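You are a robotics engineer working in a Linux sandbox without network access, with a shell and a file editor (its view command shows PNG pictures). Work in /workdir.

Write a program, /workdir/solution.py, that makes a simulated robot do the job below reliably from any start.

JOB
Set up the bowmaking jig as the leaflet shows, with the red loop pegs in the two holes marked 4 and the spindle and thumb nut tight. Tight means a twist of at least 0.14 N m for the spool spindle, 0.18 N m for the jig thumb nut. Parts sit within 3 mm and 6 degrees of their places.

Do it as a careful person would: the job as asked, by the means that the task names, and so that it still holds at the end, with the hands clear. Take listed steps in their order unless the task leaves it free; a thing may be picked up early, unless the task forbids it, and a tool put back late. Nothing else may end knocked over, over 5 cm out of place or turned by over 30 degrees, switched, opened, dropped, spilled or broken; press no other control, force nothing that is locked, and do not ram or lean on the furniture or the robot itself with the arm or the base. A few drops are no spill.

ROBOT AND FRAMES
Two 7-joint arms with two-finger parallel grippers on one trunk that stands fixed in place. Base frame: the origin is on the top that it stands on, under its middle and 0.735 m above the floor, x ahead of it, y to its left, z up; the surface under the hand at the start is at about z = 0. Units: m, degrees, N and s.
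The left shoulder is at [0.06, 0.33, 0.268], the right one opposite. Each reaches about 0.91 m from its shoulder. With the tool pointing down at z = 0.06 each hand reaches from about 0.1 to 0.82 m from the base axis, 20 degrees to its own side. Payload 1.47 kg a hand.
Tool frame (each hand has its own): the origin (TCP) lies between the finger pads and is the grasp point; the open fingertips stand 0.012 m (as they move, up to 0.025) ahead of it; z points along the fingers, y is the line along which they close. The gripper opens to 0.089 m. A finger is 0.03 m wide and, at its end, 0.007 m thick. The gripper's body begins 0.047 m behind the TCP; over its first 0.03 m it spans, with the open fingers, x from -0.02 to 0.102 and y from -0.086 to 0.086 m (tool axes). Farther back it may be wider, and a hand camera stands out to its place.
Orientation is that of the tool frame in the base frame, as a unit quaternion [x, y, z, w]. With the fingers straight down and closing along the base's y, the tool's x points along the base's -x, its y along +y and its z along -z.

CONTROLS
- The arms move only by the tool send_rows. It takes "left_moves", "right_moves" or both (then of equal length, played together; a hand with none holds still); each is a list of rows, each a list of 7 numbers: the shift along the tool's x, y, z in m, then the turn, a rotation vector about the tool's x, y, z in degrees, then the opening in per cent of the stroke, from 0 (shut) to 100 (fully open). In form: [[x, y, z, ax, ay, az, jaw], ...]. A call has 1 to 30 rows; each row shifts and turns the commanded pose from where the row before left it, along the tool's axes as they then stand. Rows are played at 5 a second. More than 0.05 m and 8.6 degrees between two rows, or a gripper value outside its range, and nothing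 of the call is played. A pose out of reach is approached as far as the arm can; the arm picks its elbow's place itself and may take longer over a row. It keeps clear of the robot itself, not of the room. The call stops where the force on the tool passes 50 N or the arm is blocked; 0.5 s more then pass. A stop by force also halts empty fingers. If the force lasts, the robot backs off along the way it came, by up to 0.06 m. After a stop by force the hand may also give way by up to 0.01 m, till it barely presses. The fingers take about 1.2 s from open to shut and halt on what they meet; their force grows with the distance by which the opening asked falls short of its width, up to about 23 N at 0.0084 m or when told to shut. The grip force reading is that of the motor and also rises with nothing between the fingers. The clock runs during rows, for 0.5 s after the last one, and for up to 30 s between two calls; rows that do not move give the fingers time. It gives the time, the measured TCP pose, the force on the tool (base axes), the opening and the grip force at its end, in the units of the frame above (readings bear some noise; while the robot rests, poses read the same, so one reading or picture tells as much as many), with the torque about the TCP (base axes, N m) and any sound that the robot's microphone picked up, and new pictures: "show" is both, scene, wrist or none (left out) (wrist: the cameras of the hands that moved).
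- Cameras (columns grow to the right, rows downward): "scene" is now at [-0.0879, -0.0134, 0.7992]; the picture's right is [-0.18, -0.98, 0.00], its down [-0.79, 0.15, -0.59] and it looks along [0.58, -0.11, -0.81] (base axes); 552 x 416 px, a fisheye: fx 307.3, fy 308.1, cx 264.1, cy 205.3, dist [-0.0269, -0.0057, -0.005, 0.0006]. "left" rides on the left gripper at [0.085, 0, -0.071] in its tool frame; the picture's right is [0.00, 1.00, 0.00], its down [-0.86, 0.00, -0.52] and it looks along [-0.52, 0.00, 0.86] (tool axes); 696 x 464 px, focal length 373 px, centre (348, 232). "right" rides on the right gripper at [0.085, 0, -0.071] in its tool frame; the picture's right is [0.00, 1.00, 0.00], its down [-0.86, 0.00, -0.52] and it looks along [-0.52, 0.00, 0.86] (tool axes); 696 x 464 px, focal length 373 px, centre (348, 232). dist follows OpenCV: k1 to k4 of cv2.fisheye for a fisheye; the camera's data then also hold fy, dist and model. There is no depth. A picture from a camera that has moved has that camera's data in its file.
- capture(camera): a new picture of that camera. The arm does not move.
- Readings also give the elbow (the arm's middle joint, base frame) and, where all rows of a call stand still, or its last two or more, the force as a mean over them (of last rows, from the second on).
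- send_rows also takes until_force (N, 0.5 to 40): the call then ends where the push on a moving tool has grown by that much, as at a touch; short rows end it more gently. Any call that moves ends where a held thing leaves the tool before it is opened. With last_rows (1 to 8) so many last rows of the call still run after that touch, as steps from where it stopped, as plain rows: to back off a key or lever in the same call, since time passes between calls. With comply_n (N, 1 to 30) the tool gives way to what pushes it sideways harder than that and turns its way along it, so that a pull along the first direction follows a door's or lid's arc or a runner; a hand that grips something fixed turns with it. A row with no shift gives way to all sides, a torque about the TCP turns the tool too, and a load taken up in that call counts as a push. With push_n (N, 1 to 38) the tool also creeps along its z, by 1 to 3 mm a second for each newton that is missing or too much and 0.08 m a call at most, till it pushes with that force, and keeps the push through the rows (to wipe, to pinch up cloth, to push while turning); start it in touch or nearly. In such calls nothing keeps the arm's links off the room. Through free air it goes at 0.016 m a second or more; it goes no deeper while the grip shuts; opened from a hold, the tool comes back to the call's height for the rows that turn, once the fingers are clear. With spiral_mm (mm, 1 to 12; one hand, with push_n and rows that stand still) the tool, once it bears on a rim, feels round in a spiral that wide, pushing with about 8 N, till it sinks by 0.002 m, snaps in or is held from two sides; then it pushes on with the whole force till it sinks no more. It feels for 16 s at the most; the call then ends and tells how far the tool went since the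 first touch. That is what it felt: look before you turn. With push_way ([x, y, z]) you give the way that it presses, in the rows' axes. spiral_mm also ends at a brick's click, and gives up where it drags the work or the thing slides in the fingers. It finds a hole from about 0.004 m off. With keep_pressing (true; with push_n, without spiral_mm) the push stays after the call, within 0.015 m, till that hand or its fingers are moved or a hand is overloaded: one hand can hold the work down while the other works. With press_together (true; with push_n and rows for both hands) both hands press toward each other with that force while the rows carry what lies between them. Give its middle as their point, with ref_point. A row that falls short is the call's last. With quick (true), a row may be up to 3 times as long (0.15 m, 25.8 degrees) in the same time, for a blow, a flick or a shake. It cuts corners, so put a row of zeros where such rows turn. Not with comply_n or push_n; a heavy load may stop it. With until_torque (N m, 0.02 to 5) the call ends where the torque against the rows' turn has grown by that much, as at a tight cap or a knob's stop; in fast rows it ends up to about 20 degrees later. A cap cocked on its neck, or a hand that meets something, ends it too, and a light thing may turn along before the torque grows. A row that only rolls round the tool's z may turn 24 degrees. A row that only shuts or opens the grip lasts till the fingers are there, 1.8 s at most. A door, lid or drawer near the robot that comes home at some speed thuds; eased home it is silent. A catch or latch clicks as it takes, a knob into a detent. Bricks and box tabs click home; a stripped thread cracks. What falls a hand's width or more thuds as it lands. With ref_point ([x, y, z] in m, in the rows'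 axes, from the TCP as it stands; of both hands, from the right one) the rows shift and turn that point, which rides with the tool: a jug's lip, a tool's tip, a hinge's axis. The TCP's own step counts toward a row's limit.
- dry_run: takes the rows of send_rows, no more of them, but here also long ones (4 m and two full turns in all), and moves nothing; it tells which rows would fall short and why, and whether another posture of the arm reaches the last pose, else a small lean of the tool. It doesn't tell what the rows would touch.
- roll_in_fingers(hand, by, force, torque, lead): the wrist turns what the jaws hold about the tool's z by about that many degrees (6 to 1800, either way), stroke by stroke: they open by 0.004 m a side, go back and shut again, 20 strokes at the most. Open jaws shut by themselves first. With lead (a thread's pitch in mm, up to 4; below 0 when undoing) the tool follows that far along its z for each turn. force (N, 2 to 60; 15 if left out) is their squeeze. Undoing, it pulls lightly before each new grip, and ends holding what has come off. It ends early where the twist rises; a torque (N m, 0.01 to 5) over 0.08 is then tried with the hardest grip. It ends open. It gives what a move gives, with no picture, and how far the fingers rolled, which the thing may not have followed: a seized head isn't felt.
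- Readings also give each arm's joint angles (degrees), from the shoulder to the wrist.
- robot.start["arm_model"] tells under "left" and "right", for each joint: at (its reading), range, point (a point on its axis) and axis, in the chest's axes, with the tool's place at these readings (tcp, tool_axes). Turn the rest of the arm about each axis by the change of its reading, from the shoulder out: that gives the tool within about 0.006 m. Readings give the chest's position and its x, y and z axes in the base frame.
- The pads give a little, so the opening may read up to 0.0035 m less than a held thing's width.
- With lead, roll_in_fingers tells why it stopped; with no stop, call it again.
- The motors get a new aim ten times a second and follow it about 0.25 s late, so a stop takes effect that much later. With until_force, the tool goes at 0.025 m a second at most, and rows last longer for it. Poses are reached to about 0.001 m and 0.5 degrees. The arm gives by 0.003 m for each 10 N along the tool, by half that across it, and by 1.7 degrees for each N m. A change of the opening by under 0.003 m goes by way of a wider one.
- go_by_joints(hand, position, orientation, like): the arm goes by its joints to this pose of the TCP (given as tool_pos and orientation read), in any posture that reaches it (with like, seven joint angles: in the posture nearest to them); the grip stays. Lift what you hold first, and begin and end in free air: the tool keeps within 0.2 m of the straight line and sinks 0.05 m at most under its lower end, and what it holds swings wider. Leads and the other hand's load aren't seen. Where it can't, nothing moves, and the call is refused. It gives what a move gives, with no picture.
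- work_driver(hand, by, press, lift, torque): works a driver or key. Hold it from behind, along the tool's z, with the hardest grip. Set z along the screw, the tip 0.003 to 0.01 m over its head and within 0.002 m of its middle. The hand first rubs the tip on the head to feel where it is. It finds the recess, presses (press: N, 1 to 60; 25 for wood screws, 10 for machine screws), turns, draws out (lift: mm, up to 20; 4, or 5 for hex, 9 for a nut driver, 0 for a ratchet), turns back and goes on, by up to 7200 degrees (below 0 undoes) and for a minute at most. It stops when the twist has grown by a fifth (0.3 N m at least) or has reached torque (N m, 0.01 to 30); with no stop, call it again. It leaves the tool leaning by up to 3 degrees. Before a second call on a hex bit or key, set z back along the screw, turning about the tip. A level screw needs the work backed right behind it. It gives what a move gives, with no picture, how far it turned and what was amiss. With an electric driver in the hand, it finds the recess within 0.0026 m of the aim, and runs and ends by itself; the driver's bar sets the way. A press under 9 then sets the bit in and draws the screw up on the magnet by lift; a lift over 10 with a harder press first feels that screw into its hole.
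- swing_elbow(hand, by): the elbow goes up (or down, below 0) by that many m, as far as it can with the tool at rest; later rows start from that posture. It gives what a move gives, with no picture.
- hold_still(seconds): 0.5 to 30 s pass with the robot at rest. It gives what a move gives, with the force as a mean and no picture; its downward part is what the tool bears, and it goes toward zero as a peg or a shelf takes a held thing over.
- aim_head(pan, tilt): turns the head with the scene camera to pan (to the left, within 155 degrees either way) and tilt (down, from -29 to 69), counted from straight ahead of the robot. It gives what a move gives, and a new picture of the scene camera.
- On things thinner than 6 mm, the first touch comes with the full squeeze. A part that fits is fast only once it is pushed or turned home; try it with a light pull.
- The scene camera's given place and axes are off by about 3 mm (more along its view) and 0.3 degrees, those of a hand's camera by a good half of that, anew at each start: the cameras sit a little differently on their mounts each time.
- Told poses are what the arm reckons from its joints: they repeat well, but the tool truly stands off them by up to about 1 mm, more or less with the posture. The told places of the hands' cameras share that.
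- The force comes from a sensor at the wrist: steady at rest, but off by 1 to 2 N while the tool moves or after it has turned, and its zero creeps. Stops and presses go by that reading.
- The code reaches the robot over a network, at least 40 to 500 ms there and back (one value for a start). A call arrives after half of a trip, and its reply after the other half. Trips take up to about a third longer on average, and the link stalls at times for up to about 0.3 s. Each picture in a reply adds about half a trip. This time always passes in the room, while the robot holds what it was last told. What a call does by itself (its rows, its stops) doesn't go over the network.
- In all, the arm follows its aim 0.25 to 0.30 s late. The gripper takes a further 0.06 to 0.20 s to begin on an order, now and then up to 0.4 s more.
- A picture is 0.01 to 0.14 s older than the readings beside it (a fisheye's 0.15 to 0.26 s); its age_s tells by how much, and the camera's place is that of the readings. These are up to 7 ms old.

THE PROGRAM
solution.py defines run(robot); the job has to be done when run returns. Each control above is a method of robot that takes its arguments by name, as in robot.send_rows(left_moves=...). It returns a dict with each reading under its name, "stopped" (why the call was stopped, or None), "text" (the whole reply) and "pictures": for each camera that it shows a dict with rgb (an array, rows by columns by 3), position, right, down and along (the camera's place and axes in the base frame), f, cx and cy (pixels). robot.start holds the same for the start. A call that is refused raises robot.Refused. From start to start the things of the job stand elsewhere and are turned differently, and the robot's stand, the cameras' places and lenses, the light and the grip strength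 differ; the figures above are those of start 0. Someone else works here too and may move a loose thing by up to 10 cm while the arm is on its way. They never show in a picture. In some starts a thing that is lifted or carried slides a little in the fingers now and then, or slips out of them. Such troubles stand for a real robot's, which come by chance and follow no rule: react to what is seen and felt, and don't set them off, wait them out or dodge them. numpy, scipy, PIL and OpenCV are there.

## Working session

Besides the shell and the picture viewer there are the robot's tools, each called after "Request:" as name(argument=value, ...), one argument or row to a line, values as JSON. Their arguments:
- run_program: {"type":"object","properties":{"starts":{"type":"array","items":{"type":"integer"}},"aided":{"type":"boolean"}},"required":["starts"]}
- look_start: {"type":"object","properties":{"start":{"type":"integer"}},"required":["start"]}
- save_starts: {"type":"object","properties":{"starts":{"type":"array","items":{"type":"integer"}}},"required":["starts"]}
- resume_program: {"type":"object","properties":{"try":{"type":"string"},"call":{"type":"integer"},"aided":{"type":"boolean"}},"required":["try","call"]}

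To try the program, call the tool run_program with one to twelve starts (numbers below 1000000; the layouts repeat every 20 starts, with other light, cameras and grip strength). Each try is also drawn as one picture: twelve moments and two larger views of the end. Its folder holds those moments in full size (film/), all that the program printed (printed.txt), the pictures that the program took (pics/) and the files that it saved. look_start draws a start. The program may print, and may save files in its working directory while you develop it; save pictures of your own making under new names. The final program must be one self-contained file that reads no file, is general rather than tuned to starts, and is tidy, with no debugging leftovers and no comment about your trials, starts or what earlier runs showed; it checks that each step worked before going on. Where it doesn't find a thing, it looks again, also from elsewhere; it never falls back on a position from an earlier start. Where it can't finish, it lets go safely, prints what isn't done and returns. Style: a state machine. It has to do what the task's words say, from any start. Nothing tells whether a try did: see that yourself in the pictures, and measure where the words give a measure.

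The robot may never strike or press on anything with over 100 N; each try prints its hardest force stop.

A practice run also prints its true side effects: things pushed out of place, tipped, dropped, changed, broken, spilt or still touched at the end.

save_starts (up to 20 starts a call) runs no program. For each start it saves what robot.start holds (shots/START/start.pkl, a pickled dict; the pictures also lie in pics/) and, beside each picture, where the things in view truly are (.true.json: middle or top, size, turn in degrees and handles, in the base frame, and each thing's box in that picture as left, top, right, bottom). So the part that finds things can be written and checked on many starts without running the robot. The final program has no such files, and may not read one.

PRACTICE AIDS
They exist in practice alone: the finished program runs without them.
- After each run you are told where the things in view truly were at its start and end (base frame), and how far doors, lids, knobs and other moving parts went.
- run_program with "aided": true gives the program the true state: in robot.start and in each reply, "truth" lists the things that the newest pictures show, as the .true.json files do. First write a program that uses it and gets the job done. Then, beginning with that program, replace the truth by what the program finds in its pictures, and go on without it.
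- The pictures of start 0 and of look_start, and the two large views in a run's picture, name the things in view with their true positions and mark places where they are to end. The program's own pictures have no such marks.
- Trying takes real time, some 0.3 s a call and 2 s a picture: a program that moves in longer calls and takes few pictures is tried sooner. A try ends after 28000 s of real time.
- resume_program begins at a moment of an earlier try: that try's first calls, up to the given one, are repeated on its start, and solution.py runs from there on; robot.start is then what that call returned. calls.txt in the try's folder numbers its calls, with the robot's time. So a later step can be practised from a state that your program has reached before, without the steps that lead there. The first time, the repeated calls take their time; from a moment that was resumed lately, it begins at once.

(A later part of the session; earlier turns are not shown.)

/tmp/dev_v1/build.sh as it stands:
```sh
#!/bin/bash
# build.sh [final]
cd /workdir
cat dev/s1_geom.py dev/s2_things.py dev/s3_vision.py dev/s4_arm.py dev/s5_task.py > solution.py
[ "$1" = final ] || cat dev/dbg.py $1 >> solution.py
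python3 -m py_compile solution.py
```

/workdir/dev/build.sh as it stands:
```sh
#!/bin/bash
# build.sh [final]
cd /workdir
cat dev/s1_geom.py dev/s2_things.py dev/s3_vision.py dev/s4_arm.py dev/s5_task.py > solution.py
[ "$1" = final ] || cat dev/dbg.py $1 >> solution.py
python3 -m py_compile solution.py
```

```bash
cd /workdir/dev; sed -n 300,560p s5_task.py; cat dbg.py; cat t/chain.py
```

```text
        for arm in sorted(self.arms, key=lambda arm: arm is not self.arm):
            self.use(arm)
            for x, y in SURVEY_SPOTS:
                pose = frame([x, arm.sign * y, 0.32], tool_rotation(arm.sign * yaw, 15))
                if arm.can_reach(pose):
                    arm.fly(pose)
                    arm.set_opening(STROKE)
                    self.overview.append((arm, arm.look()))
        self.rough_jig = find_jig([picture for _, picture in self.overview])
        if self.rough_jig is None and self.bench is None:
            raise Trouble("the jig is not in sight")
        if self.bench is None:
            return State.CALIBRATE
        unmoved = self.rough_jig is None or all(alike(arm.jig, self.rough_jig, 0.003, 0.8) for arm in self.arms)
        return State.TAKE_STOCK if unmoved else State.CALIBRATE

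    def calibrate(self):
        """See the jig from three sides with each hand, which tells both its place and how the camera sits."""
        jig, covered = self.rough_jig, [step.spot for step in self.bench.done] if self.bench else []
        for arm in sorted(self.arms, key=lambda arm: arm is not self.arm):
            self.use(arm)
            bearing, pictures = arm.polar(jig)[0], []
            arm.fly(frame([*jig[:2, 3], FLIGHT_HEIGHT], tool_rotation(bearing - 120)))
            for twist, height in ((-120, 0.18), (0, 0.2), (120, 0.18)):
                arm.move(*arm.route(frame([*jig[:2, 3], height], tool_rotation(bearing + twist)), 0.0))
                pictures.append(arm.look())
            fitted, clarity = fit_jig_and_mount(pictures, jig, covered)
            if clarity < 0.25:
                raise Trouble("the jig is not where it was seen")
            arm.jig, arm.mount = fitted, pictures[0].mount
        if not alike(*(arm.jig for arm in self.arms), 0.004, 1.0):
            raise Trouble("the two hands see the jig in different places")
        self.bench = self.bench or Bench(self.arm.jig)
        self.bench.jig = self.arm.jig
        return State.TAKE_STOCK

    def take_stock(self):
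        """Find the loose parts in the survey's pictures."""
        bench, pictures = self.bench, [picture for _, picture in self.overview]
        for arm, picture in self.overview:
            picture.mount = arm.mount
            picture.balance(bench.board)
        for part in bench.loose:
            if bench.pending(part):
                bench.search(part, pictures)
        self.overview = []
        return State.CHOOSE

    def choose(self):
        """Take the next step's part: one that is on its spot already, else one that has fallen, else the nearest."""
        bench, step = self.bench, self.step
        if step is None:
            return State.INSPECT
        if not bench.loose[step.part]:
            raise Trouble(f"no {step.part.name} is in sight")
        for pose in sorted(bench.loose[step.part],
                           key=lambda at: (not step.holds(bench.jig, at), tilt(at) < 15, distance(at, bench.jig))):
            if plan := Planner(bench, step, pose, self.shunned).plan(self.arms):
                self.sighting = pose
                self.use(plan.arm)
                return State.LOCATE
        self.shunned = []
        raise Trouble(f"the {step.part.name} cannot be gripped where it is")

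    def locate(self):
        """Look at the part closely from two sides; it may have been moved since it was seen."""
        arm, step, part = self.arm, self.step, self.step.part
        arm.set_opening(STROKE)
        first = self.view(part.middle(self.sighting), 0.3)
        if colour_match(part, self.sighting, [first]) < 0.2:
            self.sight([first])
        if not self.sight([first, self.view(part.middle(self.sighting), 0.23, unlike=first)]):
            raise Trouble(f"the {part.name} is not where it was seen")
        return State.CHECK if step.holds(arm.jig, self.sighting) and not step.thread else State.APPROACH

    def approach(self):
        """Bring the open hand over the best grasp that it can get to."""
        arm, relief = self.arm, self.bench.relief(0.012)
        planner = Planner(self.bench, self.step, self.sighting, self.shunned)
        for _ in range(MOST_GRASPS):
            self.plan = planner.plan([arm])
            if self.plan is None:
                break
            grasp = self.heading_for = self.plan.grasp
            rise = max(0.02, 0.014 - relief.gap(grasp, np.vstack([planner.points, hand_points(STROKE)])))
            with suppress(NoWay):
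                arm.travel(shifted(grasp, UP * rise), relief, grasp)
                return State.PICK
            self.shun(8)
        return self.setback(State.CHOOSE)

    def pick(self):
        """Look once more, close the fingers on the part and lift it."""
        arm, part, plan = self.arm, self.step.part, self.plan
        if not (self.sight(self.close_ups + [arm.look(self.bench.board)]) and part.same_pose(self.sighting, plan.pose)):
            self.heading_for = None
            arm.rise()
            return self.setback(State.LOCATE)
        pose = shifted(plan.pose, part.middle(self.sighting) - part.middle(plan.pose))
        grasp = at_least(pose @ np.linalg.inv(plan.pose) @ plan.grasp, plan.grasp[2, 3] - 0.001)
        arm.set_opening(part.width + FINGER_ROOM)
        if arm.feel_to(shifted(grasp, 0.006 * UP), force=5):
            raise Trouble("the fingers met something on the way down")
        arm.settle(shifted(grasp, 0.006 * UP))
        if arm.feel_to(grasp, stride=0.002):
            arm.move(shifted(arm.pose, 0.001 * UP))
        held = np.linalg.inv(arm.pose) @ pose
        arm.set_opening(0.0)
        if abs(arm.width - part.width) > 0.0035:
            raise Trouble(f"the fingers did not close on the {part.name}")
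        self.bench.forget(part, self.sighting)
        self.heading_for, self.misses = None, []
        if self.step.holds(arm.jig, pose):
            return State.SCREW
        rotation = turn([0, 180 - lean_of(held), 0])  # the pads centre the part and turn it into their plane
        arm.load = part
        arm.held = frame(to_outer(held, UP * part.grip) * [1, 0, 1] - part.grip * rotation[:, 2], rotation)
        arm.move(shifted(arm.pose, 0.002 * UP))
        if arm.feel_to(shifted(arm.pose, UP * (part.sunk + 0.015)), force=10):
            arm.let_go()
            raise Trouble(f"the {part.name} is stuck")
        return State.MEASURE if plan.to_seat else State.SET_DOWN

    def put_down(self, target, rotation):
        arm, part = self.arm, self.step.part
        tool = self.heading_for = tool_for(arm.held, rotation, target)
        arm.carry(shifted(tool, 0.02 * UP), self.bench.relief(0.012), tool)
        if not (arm.feel_to(shifted(tool, 0.005 * UP), stride=0.002)
                or arm.feel_to(shifted(tool, -0.008 * UP), stride=0.001)):
            raise Trouble("the board was not felt")
        arm.let_go()
        arm.move(shifted(arm.pose, 0.06 * UP), stride=0.015)
        self.bench.note(part, [target] + self.bench.loose[part])
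        self.heading_for = None

    def set_down(self):
        self.put_down(self.plan.target, self.plan.rotation)
        return self.setback(State.CHOOSE)

    def aim(self, height, offset=0.0):
        """The tool pose that has the held part's foot at this height over its hole, or beside it."""
        return tool_for(self.arm.held, self.plan.rotation, shifted(self.step.pose(self.arm.jig, height), offset))

    def foot(self):
        """The held part's foot against its spot on the jig's top."""
        return (self.arm.pose @ self.arm.held - self.step.pose(self.arm.jig, 0.0))[:3, 3]

    def measure(self):
        """Touch down beside the hole to learn the part's height in the fingers; then see part and jig together."""
        arm, entry, aside = self.arm, self.step.entry, PROBE_OFFSET * self.plan.rotation[:, 1]
        self.heading_for = self.aim(self.step.seat)
        arm.carry(self.aim(entry + 0.025, aside), self.bench.relief(0.012), self.heading_for)
        self.follow_jig(arm.look())
        if not (arm.feel_to(self.aim(entry + 0.007, aside), stride=0.0015, force=3)
                or arm.feel_to(self.aim(entry - 0.012, aside), stride=0.001, force=3)):
            raise Trouble("the part touched nothing beside its hole")
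        arm.held = np.linalg.inv(arm.pose) @ shifted(arm.pose @ arm.held, UP * (entry - self.foot()[2]))
        arm.move(shifted(arm.pose, 0.003 * UP))
        picture = arm.look()
        self.watch_load(picture)
        self.follow_jig(picture)
        return State.INSERT

    def insert(self):
        """Lower the part lightly where its hole most likely is, till it sinks to its seat or onto its thread."""
        arm, step = self.arm, self.step
        rest, start = step.seat + step.thread, step.entry
        for _ in range(TRIES_PER_MEASUREMENT):
            offset = next_aim(self.misses, self.plan.rotation)
            arm.move(self.aim(start + 0.003, offset), stride=0.005)
            arm.settle(self.aim(start + 0.002, offset))
            tried, height = self.foot() * [1, 1, 0], start + 0.001
            arm.ease_down(0.007, stride=0.0005)
            while rest + 0.0015 < self.foot()[2] < height - 0.0013:
                height = self.foot()[2]
                arm.ease_down(height - rest + 0.003, stride=0.0005 if height > start - 0.002 else 0.001)
            if self.foot()[2] <= rest + 0.0015:
                self.heading_for = None
                if step.thread:
                    return State.SCREW
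                arm.let_go()
                return State.CHECK
            self.misses.append(tried)
            start = min(step.entry, self.foot()[2] + 0.001) if step.part.bore else step.entry
            arm.move(shifted(arm.pose, UP * (start + 0.003 - self.foot()[2])), stride=0.005)
        if len(self.misses) >= MOST_MISSES:
            raise Trouble("the part does not go in")
        return State.MEASURE

    def screw(self):
        """Run the part down its thread till it resists."""
        self.arm.load = self.arm.held = None
        left = 360 * (1000 * self.step.thread / THREAD_PITCH_MM + 3)
        while left > 0:
            rolled, reason = self.arm.roll(1080, torque=0.1)
            if reason:
                return State.TIGHTEN
            left -= max(rolled, 180)
        raise Trouble("the thread does not take")

    def tighten(self):
        """Grip the part by its widest rim and turn it till it stands a twist well over the one asked for."""
        arm, step, part = self.arm, self.step, self.step.part
        if 2 * part.radius > part.width + 0.005:
            arm.set_opening(2 * part.radius + 0.01)
            height = max(0.003 + fingertip(2 * part.radius), part.length - PALM + 0.002)
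            if arm.feel_to(frame(step.pose(arm.jig, step.seat + height)[:3, 3], arm.pose[:3, :3]), stride=0.003):
                arm.move(shifted(arm.pose, 0.001 * UP))
        for margin in (0.07, 0.07, 0.06, 0.05, 0.04, 0.03, 0.03):
            rolled, reason = arm.roll(120, torque=step.twist + margin)
            if "torque asked for" in reason and rolled < 30:
                print(f"The {part.name} stands a twist of {step.twist + margin:.2f} N m.")
                return State.CHECK
        raise Trouble(f"the {part.name} does not get tight")

    def check(self):
        """Draw the hand up and see that the part sits on its seat."""
        arm, bench, step = self.arm, self.bench, self.step
        seat = step.pose(arm.jig)
        bench.note(step.part, [seat] + bench.loose[step.part])
        arm.rise(seat[2, 3] + step.part.length + 0.05, stride=0.015)
        arm.set_opening(STROKE)
        if self.unseated([step], step.part.middle(seat), 0.25):
            raise Trouble(f"the {step.part.name} is not on its seat")
        bench.forget(step.part, seat)
        bench.done.append(step)
        self.shunned, self.setbacks = [], 0
        print(f"Done: {step.name}.")
        return State.CHOOSE

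    def inspect(self):
        """See that the dowels and the pegs still stand in their holes."""
        astray = self.unseated([step for step in STEPS if step.part.sunk], self.bench.jig[:3, 3] + 0.02 * UP, 0.3)
        self.bench.done = [step for step in STEPS if step not in astray]
        if astray:
            raise Trouble(f"a {astray[0].part.name} is no longer on its seat")
        return State.FINISH

    def recover(self):
        """Put down what the hand holds, draw it up and look over the table afresh."""
        arm = self.arm
        self.shun(25)
        if arm.load:
            if placing := Planner(self.bench, self.step, arm.pose @ arm.held, self.shunned).on_board(arm, arm.held):
                self.put_down(*placing[1:])
        arm.release()
        return State.SURVEY

    def finish(self):
        for clear in (self.arm.release, self.arm.park):
            try:
                clear()
            except (Trouble, self.robot.Refused) as trouble:
                print(f"FINISH: {trouble}")
        undone = [step.name for step in STEPS if not self.bench or step not in self.bench.done]
        print("Not done: " + "; ".join(undone) + "." if undone else "The jig is set up.")
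        return State.END


def run(robot):
    Job(robot).run()


# ---- development wrapper (not part of the final program)
import pickle, time, io, os
np.set_printoptions(suppress=True, linewidth=200)
_LOG = open('log.txt', 'w')
_KIND = {'tall dowel': DOWEL, 'loop peg': PEG, 'spool spindle': SPINDLE, 'wide ribbon spool': SPOOL, 'tension washer': WASHER, 'jig thumb nut': NUT}
_S = dict(n=0, truth=None, t=0, calls=0, job=None, hook=None)
def log(*a): print(f"[{_S['t']:.0f}s c{_S['calls']}]", *a, file=_LOG, flush=True)
_print = print
def print(*a, **k):
    if 'file' not in k: log('PRINT', *a)
    if 'file' in k or not str(a[0]).startswith(('Done', 'The sp', 'The th')): _print(*[x[:140] if isinstance(x, str) and 'file' not in k else x for x in a], **k)
class _Robot:
    def __init__(s, r): s.r = r; s.start = r.start; s.Refused = r.Refused
    def __getattr__(s, n):
        def f(**k):
            rep = getattr(s.r, n)(**k); _S['calls'] += 1; _S['t'] = rep.get('time', _S['t'])
            if n == 'capture': _S['truth'] = rep.get('truth'); _S['data'] = rep['pictures'][k['camera']]
            if n == 'roll_in_fingers': log('  roll', k['torque'], [l for l in rep['text'].split('\n') if l.startswith(('fingers', 'stopped', 'strokes'))], rep[k['hand'] + '_tool_pos'], 'J7', rep[k['hand'] + '_joint angles'][6])
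            if 'left_elbow' in rep and rep['left_elbow'][1] > 0.455 and _S['calls'] > 8: log('  ELBOW', rep['left_elbow'], rep['left_joint angles'])
            odd = [l[:90] for l in rep.get('text', '').split('\n') if any(w in l for w in ('sound', 'thud', 'click', 'crack', 'heard', 'slid', 'slip'))]
            if odd and n != 'roll_in_fingers' or any('crack' in l for l in odd): log('  NOTE', odd)
            return rep
        return f
def _true(part, near):
    ts = [t for t in _S['truth'] or [] if _KIND.get(t['name']) is part]
    if not ts: return ''
    t = min(ts, key=lambda t: np.linalg.norm(t['centre'] - near)); return f"e-t {((near - t['centre']) * 1000).round(1)} tilt {t['tilt']}"
def _wrap(cls, name, after):
    f = getattr(cls, name)
    def g(self, *a, **k):
        t = time.process_time(); r = f(self, *a, **k); after(self, a, k, r, time.process_time() - t); return r
    setattr(cls, name, g)
def _look(arm, a, k, r, dt):
    _S['n'] += 1; j = _S['job']; r.n = _S['n']
    pickle.dump(dict(_S['data'], truth=_S['truth'], tool=arm.pose, width=arm.width, side=arm.side, mount=arm.mount, jig=arm.jig, held=arm.held, state=_S['state'],
                     step=j.bench and j.step and STEPS.index(j.step), board=j.bench and j.bench.board), open(f"p{_S['n']:03}.pkl", 'wb'))
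    log(f"  look p{_S['n']:03}", arm.side, arm.pose[:3, 3].round(3), 'J', arm.read('joint angles').round(0).astype(int))
_wrap(Arm, 'look', _look)
_wrap(Arm, 'feel_to', lambda arm, a, k, r, dt: r and log('  touch', ((arm.pose[:3, 3] - a[0][:3, 3]) * 1000).round(1), 'z', arm.pose[2, 3].round(4), 'foot', arm.load and (_S['job'].foot() * 1000).round(1), 'F', arm.read('wrist_force')))
_wrap(Arm, 'travel', lambda arm, a, k, r, dt: log('  travelled', arm.pose[:3, 3].round(3), 'F', arm.read('wrist_force')))
_wrap(Arm, 'ease_down', lambda arm, a, k, r, dt: log('  ease', round(a[0] * 1000, 1), 'foot', (_S['job'].foot() * 1000).round(1), 'F', arm.read('wrist_force'), 'stop' if arm.reply['stopped'] else ''))
_wrap(Arm, 'objection', lambda arm, a, k, r, dt: r and log('  objection', a[-1][:3, 3].round(3), f'yaw {tool_yaw(a[-1]):.0f} tilt {180 - tilt(a[-1]):.0f}', len(a), r[r.find('('):][:70]))
NoWay.__init__ = lambda s, a: log('  noway', str(a)[:50])
_wrap(Arm, 'set_opening', lambda arm, a, k, r, dt: a[0] == 0 and log('  shut', arm.width, arm.read('grip_force')))
_wrap(Bench, 'search', lambda b, a, k, r, dt: log('  search', a[0].name, _S.pop('found', ''), [f"{a[0].middle(p).round(3)} t{tilt(p):.0f} {_true(a[0], a[0].middle(p))}" for p in r], f'{dt:.1f}s'))
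_wrap(Planner, 'plan', lambda s, a, k, r, dt: log('  plan', r and (r.arm.side, f'yaw {tool_yaw(r.grasp):.0f} tilt {180 - tilt(r.grasp):.0f}', 'grip', (to_inner(r.grasp, to_outer(r.pose, UP * s.part.grip)) * 1000).round().tolist(), bool(r.to_seat), r.target[:3, 3].round(3).tolist(), f'yaw {tool_yaw(frame(UP, r.rotation)):.0f} tilt {180 - tilt(frame(UP, r.rotation)):.0f}'), f'{dt:.1f}s'))
_wrap(Job, 'watch_load', lambda j, a, k, r, dt: log('  held', (j.arm.held[:3, 3] * 1000).round(1), f'lean {lean_of(j.arm.held):.1f}', _true(j.arm.load, j.arm.load.middle(j.arm.pose @ j.arm.held))))
_wrap(Job, 'follow_jig', lambda j, a, k, r, dt: log('  jig', _S.pop('jf'), (j.arm.jig[:3, 3] * 1000).round(1), round(heading(j.arm.jig[:, 0]), 2)))
_wrap(Job, 'seated', lambda j, a, k, r, dt: log('  seated', a[0].part.name, r, 'q', round(float(_S['bf'][1]), 2), ((_S['bf'][0] - a[0].pose(j.arm.jig))[:3, 3] * 1000).round(1), _true(a[0].part, a[0].part.middle(a[0].pose(j.arm.jig)))))
_wrap(Job, 'calibrate', lambda j, a, k, r, dt: [log('  cal', m.side, (m.jig[:3, 3] * 1000).round(1), (m.mount[:3, 3] * 1000).round(1)) for m in j.arms])
_REG = {id(o): i for i, o in enumerate([*STEPS, *_KIND.values(), Arm, Bench, Plan, Job])}
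_OBJ = [*STEPS, *_KIND.values(), Arm, Bench, Plan, Job]
class _P(pickle.Pickler):
    def persistent_id(s, o):
        if isinstance(o, _Robot): return 'robot'
        if isinstance(o, Picture): return 'none'
        return _REG.get(id(o))
def _save(job, s):
    if s.name in ('CHOOSE', 'APPROACH', 'INSERT', 'MEASURE', 'SCREW', 'TIGHTEN', 'CHECK', 'RECOVER', 'SET_DOWN', 'LOCATE'):
        for a in job.arms: a.reply = {k: v for k, v in a.reply.items() if k not in ('pictures', 'truth')}
        _P(open(f"st_{_S['calls']:04}_{s.name}.pk", 'wb')).dump(job)
def _load(f, robot):
    class U(pickle.Unpickler):
        def persistent_load(s, p): return robot if p == 'robot' else None if p == 'none' else _OBJ[p]
    return U(open(f, 'rb')).load()
for _s in State:
    if _s is not State.END:
        def _mk(f, s):
            def g(self):
                _S['state'] = s.name; log(s.name, self.bench and self.step and self.step.part.name or ''); _save(self, s)
                if _S['hook']: _S['hook'](self, s)
                return f(self)
            return g
        setattr(Job, _s.name.lower(), _mk(getattr(Job, _s.name.lower()), _s))
_fj, _fp, _bf = fit_jig, find_parts, best_fit
def fit_jig(*a, **k):
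    r = _fj(*a, **k); _S['jf'] = round(r[1], 2)
    if len(a[0]) > 1 or r[1] < 0.3: log(f'  jigfit {r[1]:.2f}')
    return r
def find_parts(*a, **k):
    r = _fp(*a, **k); _S['found'] = [round(float(q), 2) for p, q in r]; return r
def best_fit(*a, **k):
    r = _S['bf'] = _bf(*a, **k); return r
def _go(job, state):
    while state is not State.END:
        try: state = getattr(job, state.name.lower())()
        except (Trouble, job.robot.Refused) as trouble:
            print(f"{state.name}: {trouble}"); state = job.setback(State.RECOVER)
def run(robot):
    _S['job'] = Job(_Robot(robot)); _S['job'].run()
# follow the planner's regrasp chain from random fallen poses
import sys; sys.path.insert(0,'/workdir/dev')
from lib import *
import json
from multiprocessing import Pool
class R: pass
def setup(s):
    r=R(); r.start=raw(f'/workdir/shots/{s}/start.pkl')
    T={(t['name'],tuple(t['centre'])):t for f in glob.glob(f'/workdir/shots/{s}/pics/*.true.json') for t in json.load(open(f))['things']}.values()
    j=[t for t in T if t['name']=='bowmaking jig'][0]['centre']; jig=frame([j[0],j[1]+.04,JIG_TOP])
    arms=[Arm(r,'right'),Arm(r,'left')]; b=Bench(jig)
    for a in arms: a.jig=jig
    for t in T:
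        if t['name'] in KIND:
            P=KIND[t['name']]; b.note(P,b.loose[P]+[P.placed(np.array(t["centre"]),turn([0,-t["tilt"],0]))])
    return arms,b
def one(seed):
    g=np.random.default_rng(seed); s=seed%20; arms,b=setup(s); k=KS[seed%len(KS)]; st=STEPS[k]; P=st.part
    for d in STEPS[:k]: b.loose[d.part]=b.loose[d.part][1:]; b.done.append(d)
    b.loose[P]=b.loose[P][1:]; rel=b.relief(0.001)
    while True:
        m=to_outer(b.board,np.array([g.uniform(-.28,.15),g.uniform(-.5,.42),0])); rot=turn(UP*g.uniform(0,360))@turn([0,P.lying if (not P.bore or g.random()<.3) else 0,0])
        pose=P.placed(m,rot); pts=np.vstack(P.rims(pose)+[to_outer(pose,np.linspace(0,P.length,20)[:,None]*UP)]); h=rel.at(pts)
        if np.ptp(h)<1e-4 and h[0]<0.04 and abs(h[0]-0.03)>1e-3: pose=shifted(pose,UP*(h[0]-P.lowest(pose))); break
    out=f'{seed} L{s} {P.name} {P.middle(pose).round(2)} h{heading(pose[:3,2]):.0f} t{tilt(pose):.0f}:'; t0=time.time()
    for i in range(5):
        b.note(P,[pose]+b.loose[P]); p=Planner(b,st,pose,[]).plan(arms)
        if p is None: out+=' NONE'; break
        out+=f" {p.arm.side[0]}{180-tilt(p.grasp):.0f}"+('' if p.to_seat else f'>{P.middle(p.target)[:2].round(2)}t{tilt(p.target):.0f}')
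        if p.to_seat: break
        b.forget(P,pose); pose=p.target if not P.bore or tilt(p.target)>45.5 else frame([*p.target[:2,3],BOARD_TOP])
    else: out+=' LOOP'
    return out+f' {time.time()-t0:.0f}s',i+1
KS=[int(c) for c in sys.argv[1]]
if __name__=='__main__':
    n=[]
    for o,k in Pool(2).imap(one,range(int(sys.argv[2]),int(sys.argv[3]))):
        n.append(k)
        if 'NONE' in o or 'LOOP' in o or k>3: print(o,flush=True)
    print(np.bincount(n))
```

```bash
cd /workdir; dev/build.sh final; wc -l solution.py; awk 'length>120{print FILENAME": "FNR": "length}' solution.py; python3 -m pyflakes solution.py 2>&1 | head
```

```text
1574 solution.py
python3.13: No module named pyflakes
```

Request:
run_program(
  starts=[66,84,81],
)

```text
start 66: the program ran to its end; ended at 1744 s after 832 calls; force stops 0; side effects: none; picture: runs/021_start66/film.png
truly, at the start (base frame, m): tall dowel middle [0.43, 0.31, 0.072], turned -90.0 degrees; tall dowel middle [0.43, 0.25, 0.072], turned -90.0 degrees; loop peg middle [0.26, 0.18, 0.047], turned -90.0 degrees; loop peg middle [0.26, 0.12, 0.047], turned -90.0 degrees; wide ribbon spool middle [0.355, -0.275, 0.03], turned 166.0 degrees; tension washer middle [0.265, 0.232, 0.014], turned 6.0 degrees; spool spindle middle [0.088, -0.182, 0.011], turned -138.0 degrees; jig thumb nut middle [0.241, -0.219, 0.015], turned -41.0 degrees; bowmaking jig middle [0.38, -0.01, 0.027], turned -90.0 degrees; leaflet middle [0.634, -0.01, 0.142], turned -90.0 degrees; jig project board middle [0.448, -0.01, 0.015], turned -90.0 degrees
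truly, at the end (base frame, m): tall dowel middle [0.389, 0.03, 0.078], turned -90.0 degrees; tall dowel middle [0.371, 0.03, 0.078], turned -75.0 degrees; loop peg middle [0.381, 0.131, 0.053], turned -60.0 degrees; loop peg middle [0.38, -0.072, 0.053], turned -150.0 degrees; wide ribbon spool middle [0.381, -0.155, 0.071], turned 146.0 degrees; tension washer middle [0.38, -0.154, 0.097], turned -76.0 degrees; jig thumb nut middle [0.38, -0.155, 0.107], turned -4.0 degrees; thin jute mesh roll middle [0.588, 0.57, 0.031], turned 0.0 degrees
Done: first dowel in its centre hole.
Done: second dowel in its centre hole.
Done: first loop peg in a hole marked 4.
Done: second loop peg in a hole marked 4.
The spindle stands a twist of 0.21 N m.
Done: spindle tight on the stud.
Done: spool on the spindle.
Done: washer on the spool.
The thumb nut stands a twist of 0.25 N m.
Done: thumb nut tight on the spindle.
The jig is set up.

start 84: the program ran to its end; ended at 1428 s after 656 calls; force stops 0; side effects: none; picture: runs/021_start84/film.png
truly, at the start (base frame, m): tall dowel middle [0.431, 0.26, 0.072], turned -90.0 degrees; tall dowel middle [0.431, 0.2, 0.072], turned -90.0 degrees; loop peg middle [0.261, 0.13, 0.047], turned -90.0 degrees; loop peg middle [0.261, 0.07, 0.047], turned -90.0 degrees; wide ribbon spool middle [0.39, -0.449, 0.03], turned -141.0 degrees; tension washer middle [0.153, -0.192, 0.011], turned -28.0 degrees; spool spindle middle [0.198, -0.25, 0.047], turned 75.0 degrees; jig thumb nut middle [0.202, -0.325, 0.015], turned 141.0 degrees; bowmaking jig middle [0.38, -0.06, 0.027], turned -90.0 degrees; jig project board middle [0.448, -0.06, 0.015], turned -90.0 degrees; leaflet middle [0.634, -0.06, 0.142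], turned -90.0 degrees
truly, at the end (base frame, m): tall dowel middle [0.389, -0.02, 0.078], turned -75.0 degrees; tall dowel middle [0.371, -0.02, 0.078], turned -76.0 degrees; loop peg middle [0.38, 0.082, 0.053], turned -45.0 degrees; loop peg middle [0.38, -0.122, 0.053], turned -150.0 degrees; wide ribbon spool middle [0.381, -0.205, 0.071], turned -126.0 degrees; tension washer middle [0.38, -0.205, 0.097], turned -38.0 degrees; spool spindle middle [0.38, -0.205, 0.074], turned -30.0 degrees; jig thumb nut middle [0.38, -0.205, 0.107], turned 139.0 degrees; thin jute mesh roll middle [0.588, 0.52, 0.031], turned 0.0 degrees
Done: first dowel in its centre hole.
Done: second dowel in its centre hole.
Done: first loop peg in a hole marked 4.
Done: second loop peg in a hole marked 4.
The spindle stands a twist of 0.21 N m.
Done: spindle tight on the stud.
Done: spool on the spindle.
Done: washer on the spool.
The thumb nut stands a twist of 0.25 N m.
Done: thumb nut tight on the spindle.
The jig is set up.

start 81: the program ran to its end; ended at 1258 s after 548 calls; force stops 0; side effects: none; picture: runs/021_start81/film.png
truly, at the start (base frame, m): tall dowel middle [0.431, 0.26, 0.072], turned -90.0 degrees; tall dowel middle [0.431, 0.2, 0.072], turned -90.0 degrees; loop peg middle [0.261, 0.13, 0.047], turned -90.0 degrees; loop peg middle [0.261, 0.07, 0.047], turned -90.0 degrees; wide ribbon spool middle [0.32, -0.438, 0.03], turned 84.0 degrees; tension washer middle [0.173, -0.292, 0.014], turned 25.0 degrees; spool spindle middle [0.504, -0.048, 0.047], turned -169.0 degrees; jig thumb nut middle [0.265, -0.281, 0.015], turned 61.0 degrees; bowmaking jig middle [0.38, -0.06, 0.027], turned -90.0 degrees; jig project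 board middle [0.448, -0.06, 0.015], turned -90.0 degrees; leaflet middle [0.634, -0.06, 0.142], turned -90.0 degrees
truly, at the end (base frame, m): tall dowel middle [0.389, -0.02, 0.078], turned -75.0 degrees; tall dowel middle [0.371, -0.02, 0.078], turned -76.0 degrees; loop peg middle [0.38, 0.081, 0.053], turned -44.0 degrees; loop peg middle [0.38, -0.122, 0.053], turned -149.0 degrees; wide ribbon spool middle [0.381, -0.205, 0.071], turned 109.0 degrees; tension washer middle [0.379, -0.205, 0.097], turned 47.0 degrees; jig thumb nut middle [0.38, -0.205, 0.107], turned 116.0 degrees; thin jute mesh roll middle [0.588, 0.52, 0.031], turned 0.0 degrees
Done: first dowel in its centre hole.
Done: second dowel in its centre hole.
Done: first loop peg in a hole marked 4.
Done: second loop peg in a hole marked 4.
The spindle stands a twist of 0.21 N m.
Done: spindle tight on the stud.
Done: spool on the spindle.
Done: washer on the spool.
The thumb nut stands a twist of 0.25 N m.
Done: thumb nut tight on the spindle.
The jig is set up.
```

View /workdir/runs/021_start66/film.png

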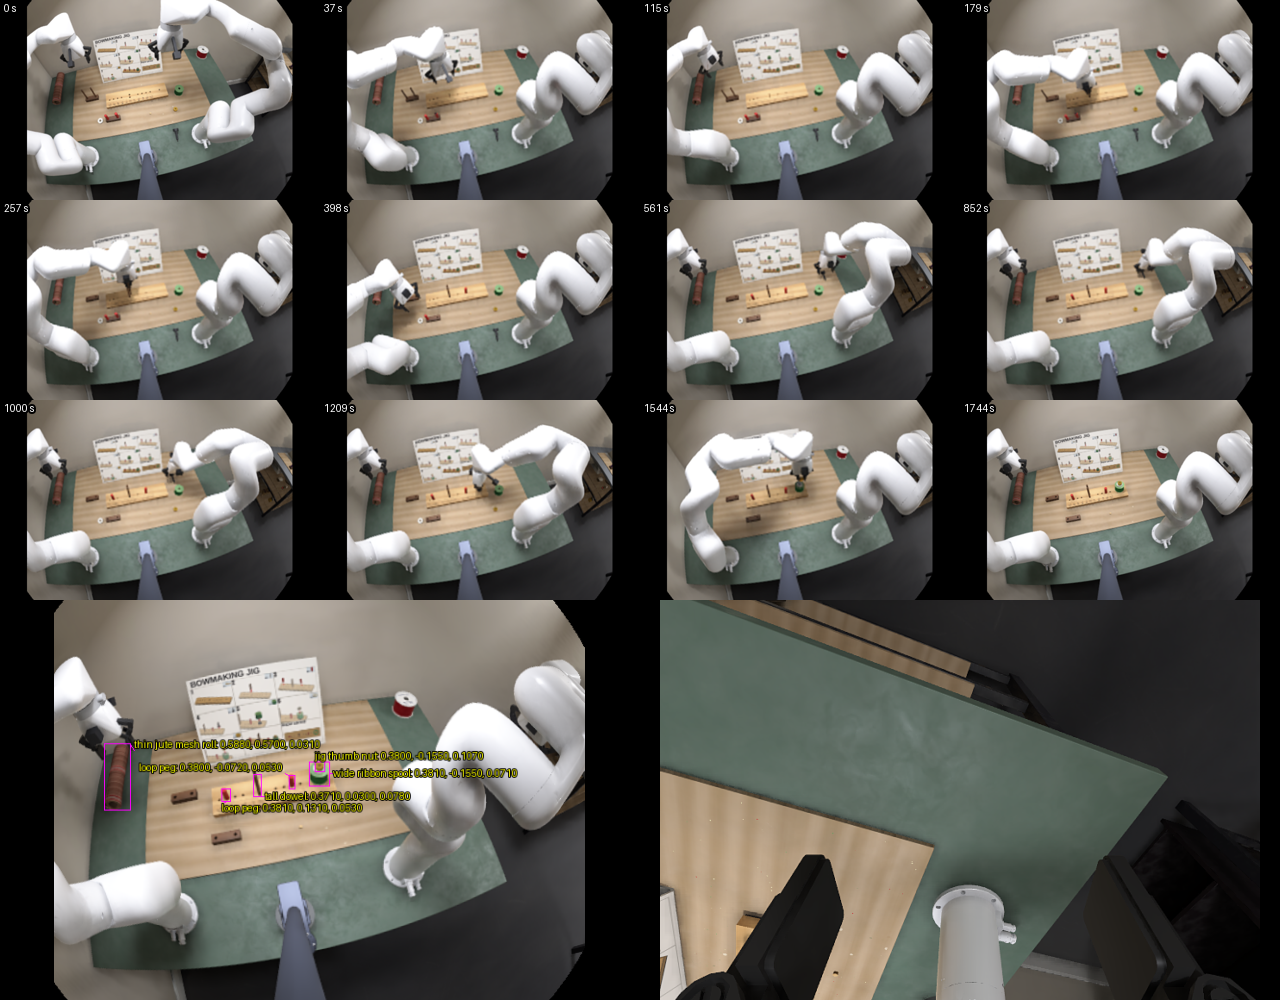

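```bash
cd /workdir; cp solution.py dev/final_v1.py; ls runs/021_start66; cat dev/t/plan.py; cat dev/lib.py
```

```text
calls.txt
film
film.png
pics
printed.txt
solution.py
sys=__import__('sys'); sys.path.insert(0,'/workdir/dev')
from lib import *
import json
class R: pass
for s in map(int,sys.argv[1:]):
    r=R(); r.start=raw(f'/workdir/shots/{s}/start.pkl')
    T={(t['name'],tuple(t['centre'])):t for f in glob.glob(f'/workdir/shots/{s}/pics/*.true.json') for t in json.load(open(f))['things']}.values()
    j=[t for t in T if t['name']=='bowmaking jig'][0]['centre']; jig=frame([j[0],j[1]+.04,JIG_TOP])
    arms=[Arm(r,'right'),Arm(r,'left')]; b=Bench(jig)
    for a in arms: a.jig=jig
    for t in T:
        if t['name'] in KIND:
            P=KIND[t['name']]; b.note(P,b.loose[P]+[P.placed(np.array(t["centre"]),turn([0,-t["tilt"],0]))])
    out=[]
    for st in STEPS:
        if not b.loose[st.part]: out.append('?'); b.done.append(st); continue
        pose=min(b.loose[st.part],key=lambda p:distance(p,st.pose(jig))); t0=time.time()
        p=Planner(b,st,pose,[]).plan(arms)
        if p is None: out.append(f'{st.part.name} NONE {pose[:3,3].round(2)} {time.time()-t0:.0f}s')
        else:
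            g=(to_inner(p.grasp,to_outer(p.pose,UP*st.part.grip))*1000).round().astype(int)
            v=next(viewpoints(p.arm,b,st.part.middle(pose),0.3),None)
            out.append(f"{st.part.name[:4]} {p.arm.side[0]} {tool_yaw(p.grasp):.0f}/{180-tilt(p.grasp):.0f} g{g[0]},{g[2]}>"+('' if p.to_seat else f'TABLE{p.target[:2,3].round(2)}t{tilt(p.target):.0f} ')+f"{tool_yaw(frame(UP,p.rotation)):.0f}/{180-tilt(frame(UP,p.rotation)):.0f}"+(f' {time.time()-t0:.0f}s' if time.time()-t0>4 else '')+(' NOVIEW' if v is None else ''))
        b.forget(st.part,pose); b.done.append(st)
    print(s,' | '.join(out),flush=True)
import sys,pickle,glob,os,time
sys.path.insert(0,'/workdir/dev')
exec(''.join(open('/workdir/dev/'+f).read() for f in ('s1_geom.py','s2_things.py','s3_vision.py','s4_arm.py','s5_task.py')),globals())
np.set_printoptions(suppress=True,linewidth=200)
RUNS=sorted(glob.glob('/workdir/runs/01[01]_start*'))
def raw(f): return pickle.load(open(f,'rb'))
def pic(f,mount=None):
    d=raw(f); p=Picture(d,np.eye(4) if mount is None else mount,d['width']); p.d=d; p.name=f; return p
def truejig(r):
    t=[t for f in glob.glob(r+'/survey*.pkl') for t in raw(f)['truth'] if t['name']=='bowmaking jig'][0]
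    return np.array([t['centre'][0],t['centre'][1]+0.04,0.036])
def mounts(): return pickle.load(open('/workdir/dev/mounts.pk','rb'))
def draw(p,sets=(),c=None,s=None,out=400,mask=True,label=''):
    """crop of size s around pixel c with outline point sets drawn"""
    h,w=p.rgb.shape[:2]
    if c is None: c=(w/2,h/2); k=out/w; size=(out,int(h*k))
    else: k=out/s; size=(out,out)
    M=np.array([[k,0,size[0]/2-c[0]*k],[0,k,size[1]/2-c[1]*k]])
    im=255*(np.clip(p.rgb,0,255)/255)**0.75
    if mask: im=im+(1-p.clear)[...,None]*np.array([0,0,60.])
    im=np.clip(cv2.warpAffine(im.astype(np.float32),M,size,flags=cv2.INTER_CUBIC),0,255).astype(np.uint8)
    for pts,col in zip(sets,[(0,255,255),(255,0,255),(255,255,0),(0,255,0),(255,0,0),(255,255,255)]*9):
        for u in p.project(pts)@M[:,:2].T+M[:,2]:
            if np.abs(u).max()<1e4: cv2.circle(im,(int(u[0]*8),int(u[1]*8)),6,col,-1,cv2.LINE_AA,3)
    cv2.putText(im,label,(2,12),0,0.42,(255,255,255),1)
    return im
def sheet(ims,cols,f='/tmp/m.png'):
    h=max(i.shape[0] for i in ims); ims=[np.pad(i,((0,h-i.shape[0]),(0,0),(0,0))) for i in ims]
    ims=ims+[ims[0]*0]*(-len(ims)%cols)
    cv2.imwrite(f,np.vstack([np.hstack(ims[i:i+cols]) for i in range(0,len(ims),cols)])[...,::-1])
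KIND={'tall dowel':DOWEL,'loop peg':PEG,'spool spindle':SPINDLE,'wide ribbon spool':SPOOL,'tension washer':WASHER,'jig thumb nut':NUT}
def allpics(pat='*'):
    M=mounts()
    for r in RUNS:
        for f in sorted(glob.glob(r+f'/{pat}.pkl')):
            if 'scene' in f or 'tmp' in f: continue
            p=pic(f,M[r,raw(f)['side']]); p.jig=M[r]; p.short=f.split('start')[-1][:-4]; yield p
```

```bash
cd /workdir/dev; export OMP_NUM_THREADS=1 OPENBLAS_NUM_THREADS=1; (time timeout 280 python3 t/chain.py 0 0 60) 2>&1 | tail -30; (time timeout 280 python3 t/chain.py 2 0 60) 2>&1 | tail -30
```

```text
6 L6 dowel [0.1  0.43 0.01] h-62 t90: NONE 0s
18 L18 dowel [0.19 0.47 0.01] h-157 t90: NONE 0s
27 L7 dowel [ 0.15 -0.29  0.01] h106 t90: NONE 0s
41 L1 dowel [0.51 0.19 0.01] h45 t90: NONE 0s
[ 0 51  9]

real	0m21.397s
user	0m39.584s
sys	0m1.167s
0 L0 loop peg [ 0.42 -0.22  0.02] h15 t90: NONE 0s
3 L3 loop peg [ 0.19 -0.2   0.01] h-72 t90: NONE 0s
14 L14 loop peg [ 0.51 -0.19  0.02] h-107 t90: NONE 0s
18 L18 loop peg [0.43 0.11 0.04] h171 t90: NONE 0s
26 L6 loop peg [ 0.37 -0.31  0.02] h-160 t90: NONE 0s
28 L8 loop peg [0.52 0.39 0.02] h-84 t90: NONE 0s
34 L14 loop peg [0.15 0.28 0.01] h87 t90: NONE 0s
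35 L15 loop peg [ 0.3  -0.1   0.02] h-23 t90: NONE 0s
48 L8 loop peg [0.32 0.13 0.02] h-175 t90: NONE 0s
49 L9 loop peg [0.31 0.08 0.02] h141 t90: NONE 0s
51 L11 loop peg [ 0.51 -0.14  0.02] h92 t90: NONE 0s
52 L12 loop peg [0.42 0.16 0.04] h-173 t90: NONE 0s
56 L16 loop peg [0.41 0.13 0.04] h85 t90: NONE 0s
[ 0 40 18  2]

real	0m32.380s
user	1m1.572s
sys	0m1.240s
```

```bash
cd /workdir; for r in runs/01[3-9]_* runs/02*; do n=$(grep -c "slipped" $r/printed.txt 2>/dev/null); [ "$n" != 0 ] && [ -n "$n" ] && echo "$r: $(grep -v '^Done\|stands a twist' $r/printed.txt | cut -c1-70 | tr '\n' ';')"; done; ls -d runs/01[3-9]_* runs/02* | wc -l
```

```text
runs/015_start9: MEASURE: the part slipped out of the fingers;The jig is set up.;
runs/016_start18: MEASURE: the part slipped out of the fingers;CHOOSE: no dowel is in sight;The jig is set up.;
runs/016_start25: MEASURE: the part slipped out of the fingers;The jig is set up.;
runs/016_start28: PICK: the right arm fell short;MEASURE: the part slipped out of the fingers;The jig is set up.;
runs/016_start41: MEASURE: the part slipped out of the fingers;CHOOSE: the washer cannot be gripped where it is;CHOOSE: the washer cannot be gripped where it is;MEASURE: the part slipped out of the fingers;The jig is set up.;
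runs/020_start30: MEASURE: the part slipped out of the fingers;MEASURE: the part slipped out of the fingers;The jig is set up.;
runs/020_start48: SET_DOWN: the part slipped out of the fingers;The jig is set up.;
runs/020_start61: SET_DOWN: the part slipped out of the fingers;The jig is set up.;
53
```

```bash
cd /workdir; for r in 015_start9 016_start18 016_start25 016_start28 016_start41 020_start30 020_start48 020_start61; do echo "== $r"; grep -n "slipped" runs/$r/log.txt | cut -d: -f1 | while read n; do sed -n "$((n-4)),$((n))p" runs/$r/log.txt | grep -v "look\|objection" | cut -c1-150; sed -n "$n,\$p" runs/$r/log.txt | grep -m2 -A12 "^\[.*\] LOCATE" | grep -m1 "search" | cut -c1-200; done; done
```

```text
== 015_start9
[136s c60]   search dowel [0.55, 0.51, 0.08] ['[0.481 0.311 0.071] t0 e-t [ 0.2  0.6 -0.7] tilt 0', '[0.481 0.25  0.071] t0 e-t [-0.   0.3 -0.8] tilt 
[156s c68]   shut 0.0101 22.6
[160s c70] MEASURE dowel
[163s c72] PRINT MEASURE: the part slipped out of the fingers
[244s c106]   search dowel [0.51, 0.09, 0.08] ['[0.354 0.045 0.032] t72 e-t [ 0.3 -0.   1.4] tilt 107'] 3.8s
== 016_start18
[142s c66]   search dowel [0.6, 0.59] ['[0.48  0.3   0.071] t0 e-t [-0.5 -0.2 -0.6] tilt 0', '[0.48  0.36  0.071] t0 e-t [-0.6  0.  -0.6] tilt 0'] 2.8
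[153s c70]   shut 0.0099 28.6
[157s c72] MEASURE dowel
[168s c74] PRINT MEASURE: the part slipped out of the fingers
[251s c114]   search dowel [0.59, 0.16, 0.1] ['[0.481 0.36  0.071] t0 e-t [-0.3  0.1 -0.5] tilt 0'] 1.7s
== 016_start25
[920s c449]   search thumb nut [0.62] ['[0.275 0.029 0.015] t0 e-t [1.3 1.1 0.5] tilt 0'] 1.2s
[932s c457]   shut 0.0259 28.1
[934s c459] MEASURE thumb nut
[936s c461] PRINT MEASURE: the part slipped out of the fingers
[992s c501]   search thumb nut [0.66] ['[0.287 0.022 0.016] t0 e-t [1.1 1.4 0.6] tilt 0'] 0.8s
== 016_start28
[1058s c498]   search thumb nut [0.62] ['[ 0.265 -0.156  0.015] t0 e-t [ 0.1 -0.8  0.1] tilt 0'] 1.1s
[1071s c506]   shut 0.0249 26.8
[1073s c508] MEASURE thumb nut
[1080s c511] PRINT MEASURE: the part slipped out of the fingers
[1140s c551]   search thumb nut [0.67] ['[ 0.333 -0.134  0.015] t0 e-t [ 0.1 -0.5  0.5] tilt 0'] 0.7s
== 016_start41
[739s c319]   search spool [0.51] ['[ 0.319 -0.438  0.03 ] t0 e-t [-0.5 -0.2  0.3] tilt 0'] 2.4s
[753s c327]   shut 0.0564 23.9
[756s c329] MEASURE spool
[760s c331] PRINT MEASURE: the part slipped out of the fingers
[827s c370]   search spool [0.53] ['[ 0.346 -0.394  0.03 ] t0 e-t [-0.4 -0.3  0.5] tilt 0'] 1.3s
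[1205s c621]   search thumb nut [0.62] ['[ 0.265 -0.281  0.014] t0 e-t [-0.3 -0.  -0.8] tilt 0'] 0.8s
[1216s c629]   shut 0.0257 24.9
[1219s c631] MEASURE thumb nut
[1221s c633] PRINT MEASURE: the part slipped out of the fingers
[1284s c674]   search thumb nut [0.65] ['[ 0.264 -0.28   0.014] t0 e-t [-0.3  0.2 -1. ] tilt 0'] 0.7s
== 020_start30
[868s c411]   search thumb nut [0.6] ['[0.218 0.145 0.014] t0 e-t [-0.7 -0.2 -0.9] tilt 0'] 1.3s
[880s c419]   shut 0.0252 28.2
[883s c421] MEASURE thumb nut
[884s c423] PRINT MEASURE: the part slipped out of the fingers
[942s c463]   search thumb nut [0.63] ['[0.219 0.145 0.015] t0 e-t [-1.2 -0.9 -0.3] tilt 0'] 0.6s
[948s c467]   search thumb nut [0.59] ['[0.219 0.145 0.015] t0 e-t [-1.3 -0.8 -0.5] tilt 0'] 1.1s
[960s c475]   shut 0.026 28.3
[963s c477] MEASURE thumb nut
[968s c480] PRINT MEASURE: the part slipped out of the fingers
[1022s c520]   search thumb nut [0.65] ['[0.262 0.111 0.014] t0 e-t [-1.5 -0.4 -0.5] tilt 0'] 0.6s
== 020_start48
[874s c363]   search washer [0.55] ['[0.205 0.017 0.011] t25 e-t [ 0.9 -0.5  0. ] tilt 24'] 1.4s
[887s c371]   shut 0.0338 21.8
[890s c373] SET_DOWN washer
[895s c376] PRINT SET_DOWN: the part slipped out of the fingers
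[967s c416]   search washer [0.6] ['[0.239 0.029 0.014] t0 e-t [ 1.  -0.3 -0.4] tilt 0'] 0.9s
== 020_start61
[992s c427]   search washer [0.55] ['[ 0.174 -0.291  0.014] t0 e-t [ 1.4  0.6 -0.3] tilt 0'] 1.7s
[1007s c435]   shut 0.0329 22.8
[1010s c437] SET_DOWN washer
[1022s c439]   travelled [ 0.216 -0.049  0.064] F [-0.2 -0.5  0.5]
[1024s c440] PRINT SET_DOWN: the part slipped out of the fingers
[1094s c478]   search washer [0.61] ['[ 0.225 -0.064  0.013] t0 e-t [ 0.2  0.2 -1.2] tilt 0'] 0.6s
```

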